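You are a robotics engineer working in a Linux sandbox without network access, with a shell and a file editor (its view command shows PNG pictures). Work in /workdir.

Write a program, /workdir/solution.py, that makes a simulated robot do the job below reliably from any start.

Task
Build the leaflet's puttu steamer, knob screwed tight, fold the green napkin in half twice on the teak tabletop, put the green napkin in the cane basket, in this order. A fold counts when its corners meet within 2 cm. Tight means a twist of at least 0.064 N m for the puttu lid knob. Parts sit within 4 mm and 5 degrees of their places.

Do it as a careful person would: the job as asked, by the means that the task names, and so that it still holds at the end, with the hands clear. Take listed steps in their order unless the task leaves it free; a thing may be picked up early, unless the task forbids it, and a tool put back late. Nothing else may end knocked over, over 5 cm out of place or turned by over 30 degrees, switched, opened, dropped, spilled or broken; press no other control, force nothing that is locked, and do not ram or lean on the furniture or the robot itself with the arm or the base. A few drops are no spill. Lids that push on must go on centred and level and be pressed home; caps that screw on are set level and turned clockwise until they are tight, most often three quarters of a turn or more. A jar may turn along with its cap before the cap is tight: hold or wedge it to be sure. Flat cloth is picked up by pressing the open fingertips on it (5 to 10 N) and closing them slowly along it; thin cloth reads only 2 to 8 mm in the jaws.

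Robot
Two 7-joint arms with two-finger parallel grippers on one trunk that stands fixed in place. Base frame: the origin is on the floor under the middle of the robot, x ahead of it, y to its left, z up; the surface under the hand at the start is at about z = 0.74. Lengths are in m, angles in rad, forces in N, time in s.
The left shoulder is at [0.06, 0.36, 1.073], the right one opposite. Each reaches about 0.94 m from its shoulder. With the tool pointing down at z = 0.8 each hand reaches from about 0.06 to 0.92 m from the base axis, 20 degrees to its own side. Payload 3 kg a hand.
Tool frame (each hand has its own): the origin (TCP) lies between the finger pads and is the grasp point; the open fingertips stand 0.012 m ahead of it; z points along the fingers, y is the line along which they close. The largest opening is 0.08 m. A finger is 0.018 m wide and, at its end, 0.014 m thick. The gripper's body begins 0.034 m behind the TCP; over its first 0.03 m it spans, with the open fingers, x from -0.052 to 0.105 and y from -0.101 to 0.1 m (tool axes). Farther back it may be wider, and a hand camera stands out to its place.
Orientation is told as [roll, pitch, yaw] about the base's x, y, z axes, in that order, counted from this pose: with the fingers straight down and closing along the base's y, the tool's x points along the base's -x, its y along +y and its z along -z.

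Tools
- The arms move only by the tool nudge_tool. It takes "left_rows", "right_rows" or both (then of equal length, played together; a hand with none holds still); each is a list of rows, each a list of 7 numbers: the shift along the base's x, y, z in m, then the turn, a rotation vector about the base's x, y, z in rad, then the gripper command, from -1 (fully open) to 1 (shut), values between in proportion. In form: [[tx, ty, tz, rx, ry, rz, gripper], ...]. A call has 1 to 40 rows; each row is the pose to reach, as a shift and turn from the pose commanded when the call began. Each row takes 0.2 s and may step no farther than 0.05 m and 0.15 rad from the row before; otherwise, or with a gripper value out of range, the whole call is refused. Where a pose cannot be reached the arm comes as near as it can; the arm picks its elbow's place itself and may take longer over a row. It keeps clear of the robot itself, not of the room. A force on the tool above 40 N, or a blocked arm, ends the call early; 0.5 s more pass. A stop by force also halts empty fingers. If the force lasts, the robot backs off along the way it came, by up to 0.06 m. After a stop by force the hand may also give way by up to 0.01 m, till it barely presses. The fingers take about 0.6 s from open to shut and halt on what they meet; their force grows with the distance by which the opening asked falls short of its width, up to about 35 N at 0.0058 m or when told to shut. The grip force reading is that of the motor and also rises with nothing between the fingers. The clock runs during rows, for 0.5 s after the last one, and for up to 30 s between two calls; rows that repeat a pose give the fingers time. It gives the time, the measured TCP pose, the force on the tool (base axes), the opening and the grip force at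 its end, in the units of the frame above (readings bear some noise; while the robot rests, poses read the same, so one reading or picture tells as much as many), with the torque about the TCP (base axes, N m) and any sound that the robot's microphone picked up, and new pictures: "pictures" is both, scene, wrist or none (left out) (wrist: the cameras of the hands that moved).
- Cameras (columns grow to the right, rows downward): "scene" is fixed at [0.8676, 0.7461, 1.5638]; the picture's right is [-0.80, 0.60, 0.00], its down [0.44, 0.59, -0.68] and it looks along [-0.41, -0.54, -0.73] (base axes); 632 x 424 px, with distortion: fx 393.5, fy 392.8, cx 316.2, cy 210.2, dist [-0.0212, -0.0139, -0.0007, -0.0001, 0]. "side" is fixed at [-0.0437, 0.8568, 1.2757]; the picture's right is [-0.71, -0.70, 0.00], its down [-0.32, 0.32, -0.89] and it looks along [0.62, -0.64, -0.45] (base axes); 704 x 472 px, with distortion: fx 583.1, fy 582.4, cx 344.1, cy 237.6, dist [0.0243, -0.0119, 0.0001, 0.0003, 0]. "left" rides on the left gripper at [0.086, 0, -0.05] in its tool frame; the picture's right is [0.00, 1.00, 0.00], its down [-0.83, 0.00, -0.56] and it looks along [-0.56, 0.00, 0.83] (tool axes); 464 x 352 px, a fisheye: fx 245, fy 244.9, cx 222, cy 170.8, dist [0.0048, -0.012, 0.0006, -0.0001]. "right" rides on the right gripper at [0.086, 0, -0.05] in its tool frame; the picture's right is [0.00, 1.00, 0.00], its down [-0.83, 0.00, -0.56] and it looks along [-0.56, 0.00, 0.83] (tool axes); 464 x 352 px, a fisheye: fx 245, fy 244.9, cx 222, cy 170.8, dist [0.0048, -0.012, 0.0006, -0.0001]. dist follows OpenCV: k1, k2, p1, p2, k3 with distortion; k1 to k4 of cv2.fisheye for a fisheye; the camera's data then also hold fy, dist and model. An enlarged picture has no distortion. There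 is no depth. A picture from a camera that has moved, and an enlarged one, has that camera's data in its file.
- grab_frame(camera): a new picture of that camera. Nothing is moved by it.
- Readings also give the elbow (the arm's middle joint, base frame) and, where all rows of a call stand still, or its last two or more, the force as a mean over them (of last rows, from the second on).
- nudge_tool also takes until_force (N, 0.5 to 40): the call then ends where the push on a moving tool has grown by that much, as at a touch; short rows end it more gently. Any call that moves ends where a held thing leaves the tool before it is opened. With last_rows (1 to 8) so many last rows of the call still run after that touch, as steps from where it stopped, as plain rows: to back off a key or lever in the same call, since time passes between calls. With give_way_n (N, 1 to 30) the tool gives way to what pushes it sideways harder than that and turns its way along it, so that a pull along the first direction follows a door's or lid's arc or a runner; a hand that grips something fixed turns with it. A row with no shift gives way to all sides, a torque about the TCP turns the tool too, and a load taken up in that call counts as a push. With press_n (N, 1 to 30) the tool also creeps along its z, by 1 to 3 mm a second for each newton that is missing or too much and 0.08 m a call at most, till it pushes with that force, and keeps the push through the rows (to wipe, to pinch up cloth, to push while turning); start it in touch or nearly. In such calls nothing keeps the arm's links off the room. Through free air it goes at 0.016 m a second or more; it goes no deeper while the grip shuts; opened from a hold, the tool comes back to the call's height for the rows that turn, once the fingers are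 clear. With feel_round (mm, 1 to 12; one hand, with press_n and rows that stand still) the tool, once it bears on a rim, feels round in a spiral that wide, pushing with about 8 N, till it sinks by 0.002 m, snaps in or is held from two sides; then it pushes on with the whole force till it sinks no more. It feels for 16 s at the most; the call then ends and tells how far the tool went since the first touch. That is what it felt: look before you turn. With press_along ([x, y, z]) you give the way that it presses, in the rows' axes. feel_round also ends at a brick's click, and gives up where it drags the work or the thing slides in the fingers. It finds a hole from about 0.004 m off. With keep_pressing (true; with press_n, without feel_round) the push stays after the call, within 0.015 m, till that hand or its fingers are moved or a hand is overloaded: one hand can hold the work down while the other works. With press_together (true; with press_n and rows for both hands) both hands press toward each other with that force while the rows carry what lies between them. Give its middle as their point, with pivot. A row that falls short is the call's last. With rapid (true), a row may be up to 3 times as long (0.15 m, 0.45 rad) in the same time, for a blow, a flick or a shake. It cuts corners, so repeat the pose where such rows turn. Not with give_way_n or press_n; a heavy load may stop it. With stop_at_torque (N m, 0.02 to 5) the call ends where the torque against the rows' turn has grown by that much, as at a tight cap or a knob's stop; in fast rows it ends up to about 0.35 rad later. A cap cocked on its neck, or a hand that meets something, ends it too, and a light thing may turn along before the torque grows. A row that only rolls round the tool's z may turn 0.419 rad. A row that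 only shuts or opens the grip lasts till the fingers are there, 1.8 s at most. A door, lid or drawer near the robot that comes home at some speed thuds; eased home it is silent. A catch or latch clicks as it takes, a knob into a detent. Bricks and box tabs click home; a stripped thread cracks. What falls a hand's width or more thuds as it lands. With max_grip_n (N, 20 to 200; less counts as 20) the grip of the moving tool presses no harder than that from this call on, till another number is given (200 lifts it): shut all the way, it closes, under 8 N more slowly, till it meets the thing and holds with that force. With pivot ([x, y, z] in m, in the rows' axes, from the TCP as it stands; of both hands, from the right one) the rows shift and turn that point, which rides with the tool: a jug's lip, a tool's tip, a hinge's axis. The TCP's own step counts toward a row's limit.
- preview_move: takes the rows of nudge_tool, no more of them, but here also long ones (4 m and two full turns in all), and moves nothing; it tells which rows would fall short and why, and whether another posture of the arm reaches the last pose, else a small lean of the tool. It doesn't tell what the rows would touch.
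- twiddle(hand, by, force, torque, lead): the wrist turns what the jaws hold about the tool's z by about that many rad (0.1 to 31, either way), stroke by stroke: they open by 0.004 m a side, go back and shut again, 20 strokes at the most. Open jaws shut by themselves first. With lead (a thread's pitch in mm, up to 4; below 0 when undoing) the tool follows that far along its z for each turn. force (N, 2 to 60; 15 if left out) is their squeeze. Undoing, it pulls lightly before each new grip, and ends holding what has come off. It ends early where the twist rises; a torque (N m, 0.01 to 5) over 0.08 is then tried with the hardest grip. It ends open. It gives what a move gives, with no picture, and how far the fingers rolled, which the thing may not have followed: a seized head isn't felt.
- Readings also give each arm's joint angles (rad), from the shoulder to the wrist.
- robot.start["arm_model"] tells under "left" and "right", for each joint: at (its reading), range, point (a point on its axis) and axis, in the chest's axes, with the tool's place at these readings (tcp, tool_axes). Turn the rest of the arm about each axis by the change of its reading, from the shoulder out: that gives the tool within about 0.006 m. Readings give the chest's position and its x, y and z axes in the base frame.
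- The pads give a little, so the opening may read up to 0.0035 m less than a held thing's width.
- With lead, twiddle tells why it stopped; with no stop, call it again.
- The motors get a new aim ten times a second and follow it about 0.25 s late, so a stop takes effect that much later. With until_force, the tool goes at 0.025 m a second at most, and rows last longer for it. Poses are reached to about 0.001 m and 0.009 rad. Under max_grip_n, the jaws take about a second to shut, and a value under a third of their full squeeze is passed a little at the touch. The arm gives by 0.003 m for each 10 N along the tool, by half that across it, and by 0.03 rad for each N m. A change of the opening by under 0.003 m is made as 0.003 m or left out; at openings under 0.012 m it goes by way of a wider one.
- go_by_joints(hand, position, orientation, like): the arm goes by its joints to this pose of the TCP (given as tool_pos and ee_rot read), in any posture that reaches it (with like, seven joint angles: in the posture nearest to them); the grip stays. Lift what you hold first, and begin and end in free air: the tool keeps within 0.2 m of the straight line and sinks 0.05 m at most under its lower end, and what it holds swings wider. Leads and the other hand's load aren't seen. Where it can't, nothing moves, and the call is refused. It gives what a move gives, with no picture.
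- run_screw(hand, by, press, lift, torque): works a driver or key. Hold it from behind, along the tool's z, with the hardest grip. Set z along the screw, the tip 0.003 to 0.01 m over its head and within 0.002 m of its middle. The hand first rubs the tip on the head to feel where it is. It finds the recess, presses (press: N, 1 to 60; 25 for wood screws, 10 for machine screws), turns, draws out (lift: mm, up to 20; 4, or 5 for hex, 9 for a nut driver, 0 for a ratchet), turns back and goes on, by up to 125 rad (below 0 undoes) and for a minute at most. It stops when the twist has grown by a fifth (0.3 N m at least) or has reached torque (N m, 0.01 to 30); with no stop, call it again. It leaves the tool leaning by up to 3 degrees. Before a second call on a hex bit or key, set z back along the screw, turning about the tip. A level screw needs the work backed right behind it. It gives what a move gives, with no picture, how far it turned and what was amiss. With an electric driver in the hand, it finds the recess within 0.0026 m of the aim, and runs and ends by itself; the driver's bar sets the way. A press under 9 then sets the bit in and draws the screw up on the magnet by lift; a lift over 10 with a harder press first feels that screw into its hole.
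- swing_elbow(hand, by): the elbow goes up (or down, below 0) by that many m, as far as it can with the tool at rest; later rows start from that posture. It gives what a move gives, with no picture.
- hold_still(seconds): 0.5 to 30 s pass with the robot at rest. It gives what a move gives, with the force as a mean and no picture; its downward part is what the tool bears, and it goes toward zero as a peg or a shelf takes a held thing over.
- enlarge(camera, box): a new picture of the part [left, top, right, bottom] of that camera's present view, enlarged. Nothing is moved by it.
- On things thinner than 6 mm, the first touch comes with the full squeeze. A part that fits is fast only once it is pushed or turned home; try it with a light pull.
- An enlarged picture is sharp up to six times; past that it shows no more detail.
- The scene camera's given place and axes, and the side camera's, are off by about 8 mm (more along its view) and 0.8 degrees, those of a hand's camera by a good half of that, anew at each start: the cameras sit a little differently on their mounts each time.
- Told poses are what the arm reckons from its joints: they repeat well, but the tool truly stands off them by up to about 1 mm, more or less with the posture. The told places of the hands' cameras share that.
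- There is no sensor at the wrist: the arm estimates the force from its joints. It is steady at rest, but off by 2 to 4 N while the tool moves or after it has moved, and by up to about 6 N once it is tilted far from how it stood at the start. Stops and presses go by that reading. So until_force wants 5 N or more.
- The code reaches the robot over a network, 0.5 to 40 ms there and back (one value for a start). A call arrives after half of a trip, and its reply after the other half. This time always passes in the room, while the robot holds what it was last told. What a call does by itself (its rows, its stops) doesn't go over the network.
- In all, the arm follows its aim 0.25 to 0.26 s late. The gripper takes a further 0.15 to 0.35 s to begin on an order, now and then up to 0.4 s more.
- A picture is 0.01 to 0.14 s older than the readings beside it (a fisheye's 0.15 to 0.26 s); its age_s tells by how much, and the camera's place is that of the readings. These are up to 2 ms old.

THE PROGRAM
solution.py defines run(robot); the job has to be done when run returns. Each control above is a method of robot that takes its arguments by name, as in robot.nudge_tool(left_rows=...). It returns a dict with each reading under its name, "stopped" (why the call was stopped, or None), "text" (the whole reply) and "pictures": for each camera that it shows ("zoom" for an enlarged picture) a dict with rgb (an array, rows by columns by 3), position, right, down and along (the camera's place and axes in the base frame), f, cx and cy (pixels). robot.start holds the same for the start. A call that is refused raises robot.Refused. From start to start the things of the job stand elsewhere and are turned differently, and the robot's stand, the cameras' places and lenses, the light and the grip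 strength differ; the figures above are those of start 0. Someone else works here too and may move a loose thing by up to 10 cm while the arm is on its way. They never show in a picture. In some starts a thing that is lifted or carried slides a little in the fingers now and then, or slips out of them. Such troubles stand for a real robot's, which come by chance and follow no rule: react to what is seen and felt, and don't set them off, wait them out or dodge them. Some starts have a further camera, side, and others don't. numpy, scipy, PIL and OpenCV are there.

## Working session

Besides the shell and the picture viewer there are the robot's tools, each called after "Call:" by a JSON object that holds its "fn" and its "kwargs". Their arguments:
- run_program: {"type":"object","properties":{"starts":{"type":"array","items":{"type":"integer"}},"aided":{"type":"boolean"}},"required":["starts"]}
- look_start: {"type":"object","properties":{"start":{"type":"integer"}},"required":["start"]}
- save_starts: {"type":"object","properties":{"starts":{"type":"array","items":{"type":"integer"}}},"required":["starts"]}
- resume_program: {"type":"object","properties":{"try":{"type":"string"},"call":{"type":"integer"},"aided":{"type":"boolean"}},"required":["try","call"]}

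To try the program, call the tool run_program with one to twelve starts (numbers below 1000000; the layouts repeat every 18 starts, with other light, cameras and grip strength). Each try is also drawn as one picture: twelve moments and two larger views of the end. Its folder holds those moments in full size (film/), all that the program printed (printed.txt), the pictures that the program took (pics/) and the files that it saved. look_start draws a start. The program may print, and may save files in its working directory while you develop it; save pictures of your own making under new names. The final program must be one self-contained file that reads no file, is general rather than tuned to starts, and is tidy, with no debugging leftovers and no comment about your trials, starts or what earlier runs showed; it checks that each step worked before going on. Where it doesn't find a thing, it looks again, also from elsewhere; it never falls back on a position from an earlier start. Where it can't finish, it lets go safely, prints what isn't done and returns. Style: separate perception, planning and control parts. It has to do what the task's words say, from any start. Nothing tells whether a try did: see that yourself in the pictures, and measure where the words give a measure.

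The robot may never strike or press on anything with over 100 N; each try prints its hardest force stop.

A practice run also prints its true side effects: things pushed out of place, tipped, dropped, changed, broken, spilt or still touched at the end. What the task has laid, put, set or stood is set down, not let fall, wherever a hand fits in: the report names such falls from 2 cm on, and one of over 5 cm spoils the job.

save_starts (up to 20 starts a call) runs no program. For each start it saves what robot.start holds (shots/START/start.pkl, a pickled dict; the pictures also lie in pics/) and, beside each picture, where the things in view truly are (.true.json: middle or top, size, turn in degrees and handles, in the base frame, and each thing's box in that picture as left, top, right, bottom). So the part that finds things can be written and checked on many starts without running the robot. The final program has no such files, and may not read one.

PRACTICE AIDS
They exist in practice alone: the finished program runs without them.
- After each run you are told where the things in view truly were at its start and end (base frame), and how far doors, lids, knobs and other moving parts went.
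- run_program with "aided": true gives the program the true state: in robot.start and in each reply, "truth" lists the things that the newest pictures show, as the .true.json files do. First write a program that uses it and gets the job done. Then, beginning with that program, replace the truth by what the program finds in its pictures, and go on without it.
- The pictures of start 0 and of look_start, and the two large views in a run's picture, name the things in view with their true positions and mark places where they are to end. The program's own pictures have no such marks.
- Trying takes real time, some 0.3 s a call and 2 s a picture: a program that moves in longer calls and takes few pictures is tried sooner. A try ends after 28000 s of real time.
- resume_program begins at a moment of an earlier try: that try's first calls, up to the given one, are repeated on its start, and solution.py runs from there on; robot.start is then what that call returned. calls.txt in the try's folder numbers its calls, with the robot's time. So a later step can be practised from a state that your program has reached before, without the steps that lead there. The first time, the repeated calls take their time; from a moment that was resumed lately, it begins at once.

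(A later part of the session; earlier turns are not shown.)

```bash
cd /workdir; wc -l src/*.py; cat dev/exp.sh
```

```text
   127 src/00_geometry.py
   122 src/10_camera.py
   146 src/20_shapes.py
    90 src/22_fit.py
   277 src/24_room.py
   186 src/30_napkin.py
    57 src/40_kinematics.py
   184 src/42_clearance.py
   192 src/44_grasps.py
   260 src/46_lays.py
   137 src/47_spreading.py
   139 src/48_folding.py
   119 src/60_rig.py
   145 src/62_pilot.py
   281 src/64_steamer.py
   244 src/66_cloth.py
  2706 total
#!/bin/bash
# solution.py = all sources + debug helpers + experiment from stdin
cd /workdir; cat src/*.py dev/dbg.py - > solution.py; python3 -m py_compile solution.py
```

```bash
cd /workdir; cat src/46_lays.py src/47_spreading.py src/48_folding.py
```

```text
# ---------------------------------------------------------------------------
# Planning: hanging the napkin up and laying it down
# ---------------------------------------------------------------------------

PINCH_OPENING, PARTING = 0.05, 0.024
TOUCH_HEIGHT = 0.0135
BRUSH, BRUSH_OPENING = 0.04, 0.04
NARROWEST_SPAN, WIDEST_SPAN = 0.122, 0.42


@dataclass(frozen=True, eq=False)
class Hang:
    """A way to hang the napkin from both ends of a line, or from one point where the span is 0.

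    The edge is the level pose of the line's middle, with x toward the side that is to lead when the cloth is laid.
    Length, width and offset (along y) are those of the hanging cloth, which is taut somewhere between the span and
    the span plus the slack. The tools tip by the dip, so that a finger on the bare table bears as well as one on
    the cloth, and lean apart by their splays. Pinned, the trailing finger holds the layers in place while the
    leading one closes. Flipped, the cloth comes down on its other face.
    """
    edge: Pose
    span: float
    length: float
    width: float
    slack: float = 0.0
    offset: float = 0.0
    opening: float = PINCH_OPENING
    dip: float = 0.015
    splays: tuple = None
    pinned: bool = False
    flipped: bool = False

    def reversed(self):
        """The same hang with the other face leading."""
        return replace(self, edge=self.edge @ frame(np.zeros(3), np.pi), offset=-self.offset, dip=-self.dip, flipped=True)

    @property
    def points(self):
        return self.edge @ np.outer((0.5, -0.5), (0, self.span, 0))

    @property
    def is_hem(self):
        return self.span > 0.2 and self.slack < 0.05

    def apart(self, other):
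        return min(norm(self.points - other.points[::way]).max() for way in (1, -1))

    @property
    def footprint(self):
        x, y = np.meshgrid(np.linspace(-self.length, 0.02, 9), np.linspace(-0.5, 0.5, 9))
        return np.c_[x.ravel(), y.ravel() * self.width + self.offset, np.zeros(x.size)]


def along(edge, ahead, height=0.0):
    return edge @ frame(vec(ahead, 0, height), 0)


def hang_between(first, second, length, width, **details):
    """The hang whose leading side lies to the right of the way from the second point to the first."""
    edge = frame(at_height((first + second) / 2, TABLE), heading(first - second) - np.pi / 2)
    return Hang(edge, norm(level(first - second)), length, width, **details)


def fingertips(tool, opening):
    return tool @ np.array(list(itertools.product((-0.009, 0.012), (-opening / 2 - 0.016, opening / 2 + 0.016), (FINGERTIP,))))


def pinching(room, hang, side):
    """The tool pose, camera outward, at one end (side 1 or -1) of the hang's line."""
    splay = hang.splays[side < 0] if hang.splays else np.interp(hang.span, (0.0, NARROWEST_SPAN, 0.15, 0.21), (0.0, 0.2, 0.2, 0.0))
    axes = turn(vec(0, hang.dip, 0)) @ pointing_down(-side * np.pi / 2, (0, -side * splay))
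    tool = hang.edge @ Pose(vec(0, side * hang.span / 2, TOUCH_HEIGHT + 0.0075 * splay), axes)
    return tool.raised(room.floor(fingertips(tool, hang.opening)).max() - TABLE)


@dataclass(frozen=True, eq=False)
class Lay:
    """The frame where the held edge ends, and how far behind it the cloth hangs at first.

    A ploughing lay lets the lower hem hang down beyond the table's front edge and draws it over that edge,
    which opens corners that are turned under.
    """
    end: Pose
    run: float
    merit: float = 0.0
    plough: bool = False

    def edges(self, length):
        """The frames that the held edge passes as the cloth is drawn out and down."""
        if self.plough:
            stops = [(-self.run, length + 0.04), (-self.run, length - 0.05), (0.15 - self.run, length - 0.08), (-0.13, 0.14)]
        else:
            stops = [(0.035 - self.run, length + 0.03), (0.14 - self.run, length - 0.04)]
        return [along(self.end, x, z - TOUCH_HEIGHT) for x, z in [*stops, (0, 0.035), (0, TOUCH_HEIGHT + 0.004)]]


@dataclass(frozen=True, eq=False)
class Carry:
    """A hang with its hands {hand: side}, its lay, and the turn from the one to the other."""
    space: Space
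    hang: Hang
    sides: dict
    lay: Lay = None
    sweep: float = 0.0

    def hands(self, edges, span):
        """The paths of the hands that hold the edge in these frames."""
        hangs = [replace(self.hang, edge=edge, span=span) for edge in edges]
        return {hand: [self.space.relaxed(hand, pinching(self.space.room, hang, side)) for hang in hangs] for hand, side in self.sides.items()}

    @property
    def picks(self):
        return {hand: pinching(self.space.room, self.hang, side) for hand, side in self.sides.items()}

    @property
    def held(self):
        """The frame of the edge once the fingers have closed."""
        return along(self.hang.edge, -self.hang.pinned * self.hang.opening / 2)

    @property
    def peel(self):
        """The paths that raise the pinched edge and leave the rest of the cloth where it is."""
        return self.hands([along(self.held, -0.004, 0.018), along(self.held, -0.022, 0.045)], self.hang.span)

    @property
    def vacated(self):
        """For each hand, points of the table that are bare once it has peeled a pinned edge off it."""
        x, y = (grid.ravel() for grid in np.meshgrid(np.linspace(0.004, 0.03, 14), np.linspace(-0.02, 0.02, 20)))
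        spots = {hand: self.held @ np.c_[x, side * self.hang.span / 2 + y, 0 * x] for hand, side in self.sides.items()}
        return {hand: points[self.space.room.is_open_table(points, 0.005)] for hand, points in spots.items()}

    @property
    def hoist(self):
        """The paths from the pinches to where the cloth hangs ready to be laid."""
        hang, top = self.hang, self.lay.edges(self.hang.length)[0].p
        edge = along(self.held, -0.03 * hang.pinned)
        clear = at_height(edge.p, top[2] - 0.02)
        count = int(max(abs(self.sweep) / 0.3, norm(top - clear) / 0.15)) + 1
        edges = [edge.raised(0.03 + 0.03 * hang.pinned), Pose((edge.p + 2 * clear) / 3, edge.R)]
        edges += [frame(clear + share * (top - clear), heading(edge.R[:, 0]) + share * self.sweep) for share in np.linspace(0, 1, count + 1)]
        return self.hands(edges, hang.span)

    def descent(self, span):
        return self.hands(self.lay.edges(self.hang.length), span)

    def widest_span(self):
        """The span up to which the hands can be parted and still lay the cloth."""
        spans = self.hang.span + self.hang.slack * np.linspace(1, 0, 5)
        return next((span for span in spans if self.space.path_ease(self.descent(span), 0.03) > 0), self.hang.span)


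def has_way_ahead(space, poses, ahead, opening, beyond=0.0):
    """Whether the hands can open ahead, the trailing fingers staying in place, and go on beyond that without meeting anything."""
    ends = [pose.shifted(ahead * (opening / 2 + beyond)) for pose in poses]
    floors = [space.room.floor(fingertips(end, opening + 0.008)).max() - space.room.floor(fingertips(pose, 0.0)).max() for pose, end in zip(poses, ends)]
    return max(floors) <= 0 and space.hand_room(ends, opening).min() > 0.005


def table_lays(room, hang, drag, on_teak):
    """The lays after which the cloth lies free on the table."""
    lane = (room.basket.p[1] + room.board.p[1]) / 2
    x, y, angles = (grid.ravel() for grid in np.meshgrid(room.front + np.arange(0.1, 0.36, 0.015), lane + np.arange(-0.15, 0.35, 0.02),
                                                         np.arange(48) * np.pi / 24))
    turns = turn(np.outer(angles, UP))
    ends = np.c_[x, y, np.full(len(x), TABLE)] + turns[:, :, 0] * hang.length / 2
    rim = hang.footprint[np.pad(np.zeros((7, 7), bool), 1, constant_values=True).ravel()]
    covered = ends[:, None] + rim @ turns.transpose(0, 2, 1)
    free = room.is_open_table(covered, 0.008).all(axis=1) & ~room.in_basket(covered, 0.008).any(axis=1)
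    for pose in room.parts.values():
        free &= norm((covered - pose.p)[..., :2]).min(axis=1) > 0.09
    if on_teak:
        free &= ~room.on_board(covered, 0.012).any(axis=1)
    ends, turns, covered = ends[free], turns[free], covered[free]
    swept = covered - turns[:, None, :, 0] * (drag + 0.03)
    merits = -3 * room.on_board(covered, 0.02).mean(axis=1) - 3 * room.in_basket(swept, 0.01).mean(axis=1)
    merits -= 0.3 * room.in_basket(covered, 0.03).any(axis=1) + 0.3 * ~room.is_open_table(covered, 0.025).all(axis=1)
    merits -= 3 * (~room.is_open_table(swept) & (swept[..., 0] > room.front)).mean(axis=1)
    return [Lay(Pose(end, R), hang.length + drag + 0.07, merit) for end, R, merit in zip(ends, turns, merits)]


def ploughing(room, hang, lays, gain):
    """Those of the lays that lead away from the table's front edge, begun beyond that edge."""
    ploughs = []
    for lay in lays:
        ahead = lay.end.R[0, 0]
        run = ((lay.end @ hang.footprint[8::9])[:, 0].max() - 0.02 * ahead - room.front + 0.025) / max(ahead, 0.01)
        if ahead > 0.95 and run < hang.length + 0.16:
            ploughs.append(replace(lay, run=run, merit=lay.merit + gain, plough=True))
    return ploughs


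def thinned(lays, count):
    """So many of the lays, spread over all headings, the better ones first."""
    groups = {}
    for lay in sorted(lays, key=lambda lay: -lay.merit - 0.3 * np.sin(9973 * lay.end.p.sum())):
        groups.setdefault((round(heading(lay.end.R[:, 0]), 2), lay.plough), []).append(lay)
    return [lay for row in itertools.zip_longest(*groups.values()) for lay in row if lay][:count]


def pick_eases(space, hangs, sides):
    """For each hang, how easily the hands {hand: side} can pinch it; the fingertips of a hand have to bear on one surface."""
    room, eases, joints = space.room, [], {}
    for hand, side in sides.items():
        picks = [pinching(room, hang, side) for hang in hangs]
        tips = np.array([fingertips(pick, hang.opening) for pick, hang in zip(picks, hangs)])
        even = (np.ptp(room.floor(tips), axis=1) == 0) & room.is_open_table(tips.mean(axis=1), 0.012)
        ease, joints[hand] = (space.ease if len(sides) == 2 else space.lone_ease)(hand, picks, hangs[0].opening)
        eases.append(np.where(even, ease, -1))
    if len(sides) == 2:
        eases += [space.mutual_ease(joints), np.array([10 * (sides["left"] * hang.edge.R[1, 1] + 0.3) for hang in hangs])]
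    return np.min(eases, axis=0)


def hand_choices(hang):
    if hang.span:
        return [{"left": side, "right": -side} for side in (1, -1)]
    return [{hand: side} for hand in HANDS for side in (1, -1)]


def best_pick_eases(space, hangs):
    return np.max([pick_eases(space, hangs, sides) for sides in hand_choices(hangs[0])], axis=0)


def plan_carry(space, hang, lays, sequel=None):
    """The best way to carry the hang to one of the lays, or None; sequel rates lays by what is to follow them."""
    choices = [(sides, ease) for sides in hand_choices(hang) if (ease := pick_eases(space, [hang], sides)[0]) > 0]
    lays = thinned(lays(), 260) if choices else []
    if not lays:
        return None
    merits = np.array([lay.merit for lay in lays]) + (sequel(lays) if sequel else 0)
    tops, ends = zip(*(lay.edges(hang.length)[::len(lay.edges(hang.length)) - 1] for lay in lays))
    laid_span, ranked = hang.span + hang.slack / 2, []
    for sides, pick_ease in choices:
        carry, eases = Carry(space, hang, sides), []
        for edges in (ends, tops):
            rated = {hand: space.ease(hand, path, 0.03) for hand, path in carry.hands(edges, laid_span).items()}
            joints = {hand: rows for hand, (_, rows) in rated.items()}
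            eases += [ease for ease, _ in rated.values()] + ([space.mutual_ease(joints)] if hang.span else [])
        ease = np.min(eases, axis=0)
        hand, pick = next(iter(carry.picks.items()))
        arm = space.arms[hand]
        rough = arm.yaw(joints[hand]) - arm.yaw(arm.solve([pick])[0])
        for i in np.flatnonzero((ease > 0) & np.isfinite(merits)):
            sweep = rough[i] + wrap(heading(ends[i].R[:, 0]) - heading(hang.edge.R[:, 0]) - rough[i])
            ranked.append((merits[i] + 0.7 * ease[i] + pick_ease - 0.1 * abs(sweep), replace(carry, lay=lays[i], sweep=sweep)))
    for _, carry in sorted(ranked, key=lambda entry: -entry[0])[:25]:
        hoist, descent = carry.hoist, carry.descent(hang.span)
        if space.path_ease({hand: hoist[hand] + descent[hand] for hand in carry.sides}, 0.0) > 0:
            return carry
    return None


def first_feasible(space, hangs, lays, sequel=None):
    for hang in hangs:
        carry = plan_carry(space, hang, functools.partial(lays, hang), sequel and functools.partial(sequel, hang))
        if carry:
            return carry
    return None


# ---------------------------------------------------------------------------
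# Planning: spreading the napkin
# ---------------------------------------------------------------------------

HEM_INSET, OVERHANG = 0.013, 0.05
HEM_HANG_LENGTH = NAPKIN_SIDE - 0.025
FLAT_ENOUGH, WIDEST_FLAP, STROKE_HEIGHT = 0.011, 0.06, 0.0035


def outline_hangs(napkin):
    """Hangs from pairs of points near the outline, the most promising first.

    The best pair lies on one hem, far apart and clear of the corners, which keep a crease where they are pinched.
    """
    step = 8
    hem = napkin.hem
    near_hem = ndimage.uniform_filter1d(ndimage.maximum_filter1d(hem * 1.0, 11, mode="wrap"), 21, mode="wrap")[::step]
    points = (napkin.outline + HEM_INSET * np.cross(UP, napkin.tangents))[::step]
    corners = np.array([tip.p for tip in napkin.tips if tip.may_be_corner] + [UP])
    to_corner = norm(points[:, None] - corners).min(axis=1)
    worth = 0.4 * near_hem - 30 * (OVERHANG - 0.008 - to_corner).clip(0)
    cloth = napkin.plan.grid[napkin.mask][::97]
    found = []
    for i, j in itertools.permutations(range(len(points)), 2):
        span, steps = norm(points[j] - points[i]), (j - i) * step % len(hem)
        if not NARROWEST_SPAN < span < WIDEST_SPAN - 0.05:
            continue
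        behind = np.mean(np.cross(points[j] - points[i], cloth - points[i])[:, 2] > 0)
        straight = steps * OUTLINE_STEP < 1.15 * span
        along_hem = straight * np.take(hem, i * step + np.arange(steps), mode="wrap").mean()
        if behind > 0.3:
            width = min(span + 0.18, NAPKIN_SIDE) if along_hem > 0.5 else NAPKIN_SIDE
            overhangs = np.minimum(to_corner[[j, i]], 0.12)
            slack = 0.04 if along_hem > 0.5 else WIDEST_SPAN - span
            found.append((worth[i] + worth[j] + along_hem * np.interp(span, (0.11, 0.2), (0, 1)) + 3 * min(span, 0.26) + 0.6 * behind,
                          hang_between(points[j], points[i], HEM_HANG_LENGTH, width, slack=slack, offset=(overhangs[0] - overhangs[1]) / 2)))
    return [hang for _, hang in sorted(found, key=lambda entry: -entry[0])]


def tip_hangs(napkin):
    """Hangs from one point that sticks out, the farthest first."""
    tips = sorted(napkin.tips, key=lambda tip: -norm(tip.p - napkin.middle))
    return [Hang(frame(at_height(tip.p + 0.03 * tip.inward, TABLE), heading(-tip.inward) + angle), 0.0, 0.42, 0.22)
            for angle in (0, np.pi / 2) for tip in tips]


def hem_hangs(sheet):
    """Hangs from the hems of a spread napkin whose faults lie underneath, the most promising first.

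    A flipped lay brings the faults to the top, where they can be stroked out; any other can only open those that trail.
    """
    faults = sheet.gaps > FLAT_ENOUGH
    found = []
    for k, (start, end) in enumerate(HEMS[:, [0, -1]]):
        outward, onward = unit(start + end), unit(end - start)
        for overhangs in itertools.product(OVERHANG + vec(0, 0.02, 0.04), repeat=2):
            ends = np.array([end - overhangs[0] * onward, start + overhangs[1] * onward])
            on_flaps = (sheet.shortfall(ends + np.outer((0.012, -0.012), onward)) - 0.008).clip(0, 0.012).sum()
            ends -= np.outer(HEM_INSET + sheet.shortfall(ends), outward)
            hang = hang_between(*sheet.place(ends), HEM_HANG_LENGTH, NAPKIN_SIDE, offset=(overhangs[0] - overhangs[1]) / 2)
            worth = -60 * on_flaps - 10 * sum(overhangs) - 0.3 * abs(hang.edge.R[1, 0])
            found += [(worth + faults[k - 2].sum() / max(faults.sum(), 1), hang), (worth + (0.9 if faults.any() else -0.3), hang.reversed())]
    return [hang for _, hang in sorted(found, key=lambda entry: -entry[0])]


def takeable(space, hangs, shunned, count):
    """So many of the hangs, unlike each other and the shunned ones, as the hands can pinch."""
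    chosen = []
    for start in range(0, min(len(hangs), 900), 150):
        batch = hangs[start:start + 150]
        for hang, ease in zip(batch, best_pick_eases(space, batch)):
            is_new = all(hang.apart(known) > 0.035 or hang.flipped != known.flipped for known in chosen)
            if ease > 0.15 and is_new and all(hang.apart(known) > 0.06 for known in shunned):
                chosen.append(hang)
                if len(chosen) == count:
                    return chosen
    return chosen


def plan_relaying(space, hangs, plough_only=False):
    """The first of the hangs that can be laid out, with its trailing hem and a midline where they can be taken next."""
    room = space.room

    def lays(hang):
        plain = table_lays(room, hang, 0.03, False)
        return plain * (not plough_only) + ploughing(room, hang, plain, 1.0 if hang.is_hem else 0.3)

    def sequel(hang, options):
        def ease(behind, angle, span):
            lines = [replace(hang, edge=lay.end @ frame(vec(-behind, hang.offset, 0), angle), span=span) for lay in options]
            return best_pick_eases(space, lines).clip(0, 0.4) / 0.4

        trailing_hem = ease(hang.length - 0.025, np.pi, 0.24)
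        if not hang.is_hem:
            return 2 * trailing_hem
        across, lengthwise = (ease(hang.length / 2, angle, NAPKIN_SIDE - 0.045) for angle in (0, np.pi / 2))
        return 2 * trailing_hem + 2 * np.maximum(across, lengthwise) + lengthwise

    return first_feasible(space, hangs, lays, sequel)


def plan_spreading(space, napkin, shunned):
    hangs = takeable(space, outline_hangs(napkin), shunned, 8) + takeable(space, tip_hangs(napkin), shunned, 6)
    return plan_relaying(space, hangs + [hang.reversed() for hang in hangs])


def plan_smoothing(space, sheet, shunned):
    hangs = takeable(space, hem_hangs(sheet), shunned, 10)
    return plan_relaying(space, hangs, plough_only=True) or plan_relaying(space, hangs)


def stroke_lines(sheet, every_corner):
    """The lines (from, to) along which a finger can push open what is turned over at the napkin's rim."""
    lines = []
    for point in HEMS[:, :-1].reshape(-1, 2):
        outward = unit(np.trunc(point / (HALF - 0.001)))
        is_corner, lack = bool(outward.all()), sheet.lack(point)
        gap = norm(lack) * (lack @ outward > 0)
        if gap < WIDEST_FLAP and (gap > FLAT_ENOUGH + 0.002 * (not is_corner) or (is_corner and every_corner)):
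            way = unit(lack * (gap > 0) + 0.008 * outward)
            lines.append(sheet.place(point - 0.005 * outward + np.outer((-0.03 - 2 * max(gap, 0.008), 0.016), way)))
    return lines


def plan_stroke(space, line, last_hand):
    """The hand and the two ends of its path for a stroke just over the cloth, or None."""
    room, ranked = space.room, []
    points = np.linspace(*line, 5)
    height = room.floor(points[:, None] + ring(0.018, 0, 8)).max() + FINGERTIP + STROKE_HEIGHT
    for hand, quarter in itertools.product(HANDS, range(4)):
        poses = [Pose(at_height(point, height), pointing_down(heading(line[1] - line[0]) + quarter * np.pi / 2)) for point in points[::2]]
        ease = space.path_ease({hand: poses}, 0.0)
        if ease > 0.1:
            ranked.append((min(ease, 0.6) + 0.25 * (hand == last_hand) - 0.05 * (quarter % 2) - 0.03 * poses[0].R[0, 0], hand, poses[::2]))
    return max(ranked, key=lambda entry: entry[0])[1:] if ranked else None


# ---------------------------------------------------------------------------
# Planning: folding the napkin and stowing it
# ---------------------------------------------------------------------------

CREASE_INSET, CREASE_OPENING, FOLD_DRAG = 0.018, 0.065, 0.04
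LOOP, LOOP_OPENING, LOOP_DIP = 0.036, 0.045, 0.04
LOOSE_INSET, JOINED_INSET = 0.026, 0.012
LEANS = ((0.0, 0.15), (0.15, 0.15), (0.0, 0.3), (0.2, 0.3))


def edge_hang(loose, joined, middle, leans):
    """The hang from loops of all layers at an edge of the folded napkin.

    The edge runs from loose corners to an end of the first fold; the leans are those of the left and the right hand.
    """
    across, span = unit(level(joined - loose)), norm(joined - loose) - LOOSE_INSET - JOINED_INSET
    outward = np.cross(across, UP) * np.sign(np.cross(across, UP) @ (loose - middle))
    edge = frame(at_height(loose + across * (LOOSE_INSET + span / 2), TABLE), heading(outward))
    return Hang(along(edge, LOOP_OPENING / 2 - LOOP), span, HALF - 0.025, HALF, opening=LOOP_OPENING, dip=LOOP_DIP,
                splays=leans if outward[0] > 0 else leans[::-1], pinned=True)


@dataclass(frozen=True, eq=False)
class Turnover(Carry):
    """A fold made by carrying the held edge over onto the opposite one; the lay's end is where the pinches come down.

    First the napkin is drawn back by the lay's run, which brings a far edge within reach.
    """

    @property
    def start(self):
        return along(self.held, self.lay.run)

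    @property
    def hoist(self):
        return self.hands([along(self.start, -0.012, 0.03)] * bool(self.lay.run) + [along(self.start, -0.022, 0.045)], self.hang.span)

    def descent(self, span):
        """An arch so low that the lying half is not pulled."""
        way = norm(self.lay.end.p - self.start.p)
        arch = [(0.045, 0.07), (0.09, 0.105), (way / 2, 0.125), (way - 0.075, 0.1), (way - 0.03, 0.06), (way - 0.005, 0.025), (way, 0.005)]
        return self.hands([self.start.blend(self.lay.end, gone / way).raised(height) for gone, height in arch], span)

    @property
    def brush_end(self):
        """The hang of the hands once they have opened and brushed the loops out."""
        return replace(self.hang, edge=along(self.lay.end, -BRUSH - BRUSH_OPENING / 2), opening=BRUSH_OPENING)

    @property
    def fold(self):
        return self.start.blend(self.lay.end, 0.5)


def turnover(space, taken, target, leans, drag):
    """The turnover from one edge (loose end, joined end) of the strip to the other."""
    middle = (taken.mean(axis=0) + target.mean(axis=0)) / 2
    hang, under = (edge_hang(*edge, middle, leans) for edge in (taken, target))
    end = under.edge @ frame(vec(0.002 - LOOP_OPENING / 2, (under.span - hang.span) / 2 * np.sign(under.edge.R[:, 1] @ (target[0] - target[1])), 0), np.pi)
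    left = 1 if hang.edge.R[0, 0] > 0 else -1
    return Turnover(space, hang, {"left": left, "right": -left}, Lay(along(end, drag), drag))


def turnover_eases(space, options):
    """For each turnover, the ease of its pinches and of its end."""
    room, eases = space.room, np.full(len(options), -1.0)
    lying = np.array([option.fold @ option.hang.footprint for option in options])
    free = ~(room.on_board(lying, 0.005) | room.in_basket(lying, 0.005) | ~room.is_open_table(lying)).any(axis=1)
    for left in (1, -1):
        chosen = np.flatnonzero(free & [option.sides["left"] == left for option in options])
        eases[chosen] = 1.0
        for stage in ("hang", "brush_end"):
            if len(chosen):
                eases[chosen] = np.minimum(eases[chosen], pick_eases(space, [getattr(options[i], stage) for i in chosen], {"left": left, "right": -left}))
                chosen = chosen[eases[chosen] > 0]
    return eases


def plan_first_fold(space, sheet, tolerance, last_held):
    """The fold hung from a midline, laid on the teak where the second fold can be made.

    The hem that lands underneath has to be flat, or it would be tucked in; it should not be the one last held.
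    """
    def sequel(_, lays):
        best = np.full(len(lays), -np.inf)
        edges = np.array([[(0.02 - HALF, way * HALF, 0), (0.02, way * HALF, 0)] for way in (1, -1)])
        for (taken, target), drag in itertools.product((edges, edges[::-1]), (0.0, 0.07, 0.14)):
            ease = turnover_eases(space, [turnover(space, lay.end @ taken, lay.end @ target, LEANS[2], drag) for lay in lays])
            best = np.maximum(best, np.where(ease > 0, 3 * ease.clip(None, 0.7) - 6 * drag, -np.inf))
        return best

    ranked = []
    for k, (start, end) in enumerate(HEMS[:, [0, -1]]):
        under, over = sheet.gaps[k].max(), sheet.gaps[k - 2].max()
        if under < tolerance and over < tolerance + 0.004 and sheet.gaps.max() < tolerance + 0.012:
            hang = hang_between(*sheet.place(np.outer((0.5, -0.5), end - start)), HALF + FINGERTIP - CREASE_OPENING / 2, NAPKIN_SIDE,
                                opening=CREASE_OPENING, dip=0.0)
            likeness = hang.edge.R[:, 0] @ last_held.R[:, 0] if last_held else 0.0
            ranked.append((under + 0.5 * over + 0.008 * abs(likeness) + 0.003 * likeness, replace(hang, span=hang.span - 2 * CREASE_INSET)))
    hangs = [hang for _, hang in sorted(ranked, key=lambda entry: entry[0])]
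    return first_feasible(space, hangs, lambda hang: table_lays(space.room, hang, FOLD_DRAG, True), sequel)


def plan_second_fold(space, napkin, fold, shunned):
    """The turnover of a napkin whose first fold faces the x of that frame; it brings the loose corners exactly together."""
    ends = napkin.corners_round(fold)[[[3, 0], [2, 1]]]
    options = [turnover(space, taken, target, leans, drag)
               for (taken, target), leans, drag in itertools.product((ends, ends[::-1]), LEANS, (0.0, 0.04, 0.08, 0.12, 0.16))]
    ranked = []
    for option, ease in zip(options, turnover_eases(space, options)):
        tried = sum(option.hang.apart(hang) < 0.06 for hang in shunned)
        if ease > 0:
            ranked.append((3 * min(ease, 0.8) - 2 * sum(option.hang.splays) - 8 * option.lay.run - 0.7 * tried + 0.2 * option.hang.edge.R[0, 0], option))
    for _, option in sorted(ranked, key=lambda entry: -entry[0]):
        hoist, descent = option.hoist, option.descent(option.hang.span)
        if space.path_ease({hand: hoist[hand] + descent[hand] for hand in HANDS}, 0.0) > 0:
            return option
    return None


def plan_stowing(space, napkin, folds):
    """The carry that takes the folded napkin into the basket by the edge with its four corners, or else by those alone."""
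    joined, loose = sorted(napkin.corners_round(folds[1])[2:], key=lambda corner: -corner @ folds[0].R[:, 0])
    hangs = [edge_hang(loose, joined, napkin.middle, leans) for leans in LEANS]
    hangs = [hangs[i] for i in np.argsort([0.6 * sum(hang.splays) for hang in hangs] - best_pick_eases(space, hangs).clip(None, 0.8))] * TWO_HANDED[0]
    corner = frame(at_height(loose, TABLE), heading(loose - napkin.middle))
    hangs.append(Hang(along(corner, -0.018), 0.0, 0.22, 0.2, opening=0.055, dip=LOOP_DIP, pinned=True))

    def lays(hang):
        first, ends = (0.0, (0.052, 0.06)) if hang.span else (np.pi / 4, (0.075, 0.085))
        return [Lay(space.room.basket @ frame(np.zeros(3), first + quarter * np.pi / 2 + skew) @ frame(vec(end, side, 0), 0), hang.length + 0.06,
                    -2 * abs(skew) - 10 * abs(side) + 10 * end)
                for quarter in range(4) for skew in (-0.2, -0.1, 0, 0.1, 0.2) for side in (-0.01, 0, 0.01) for end in ends]

    return first_feasible(space, hangs, lays)


TWO_HANDED = [True]
```

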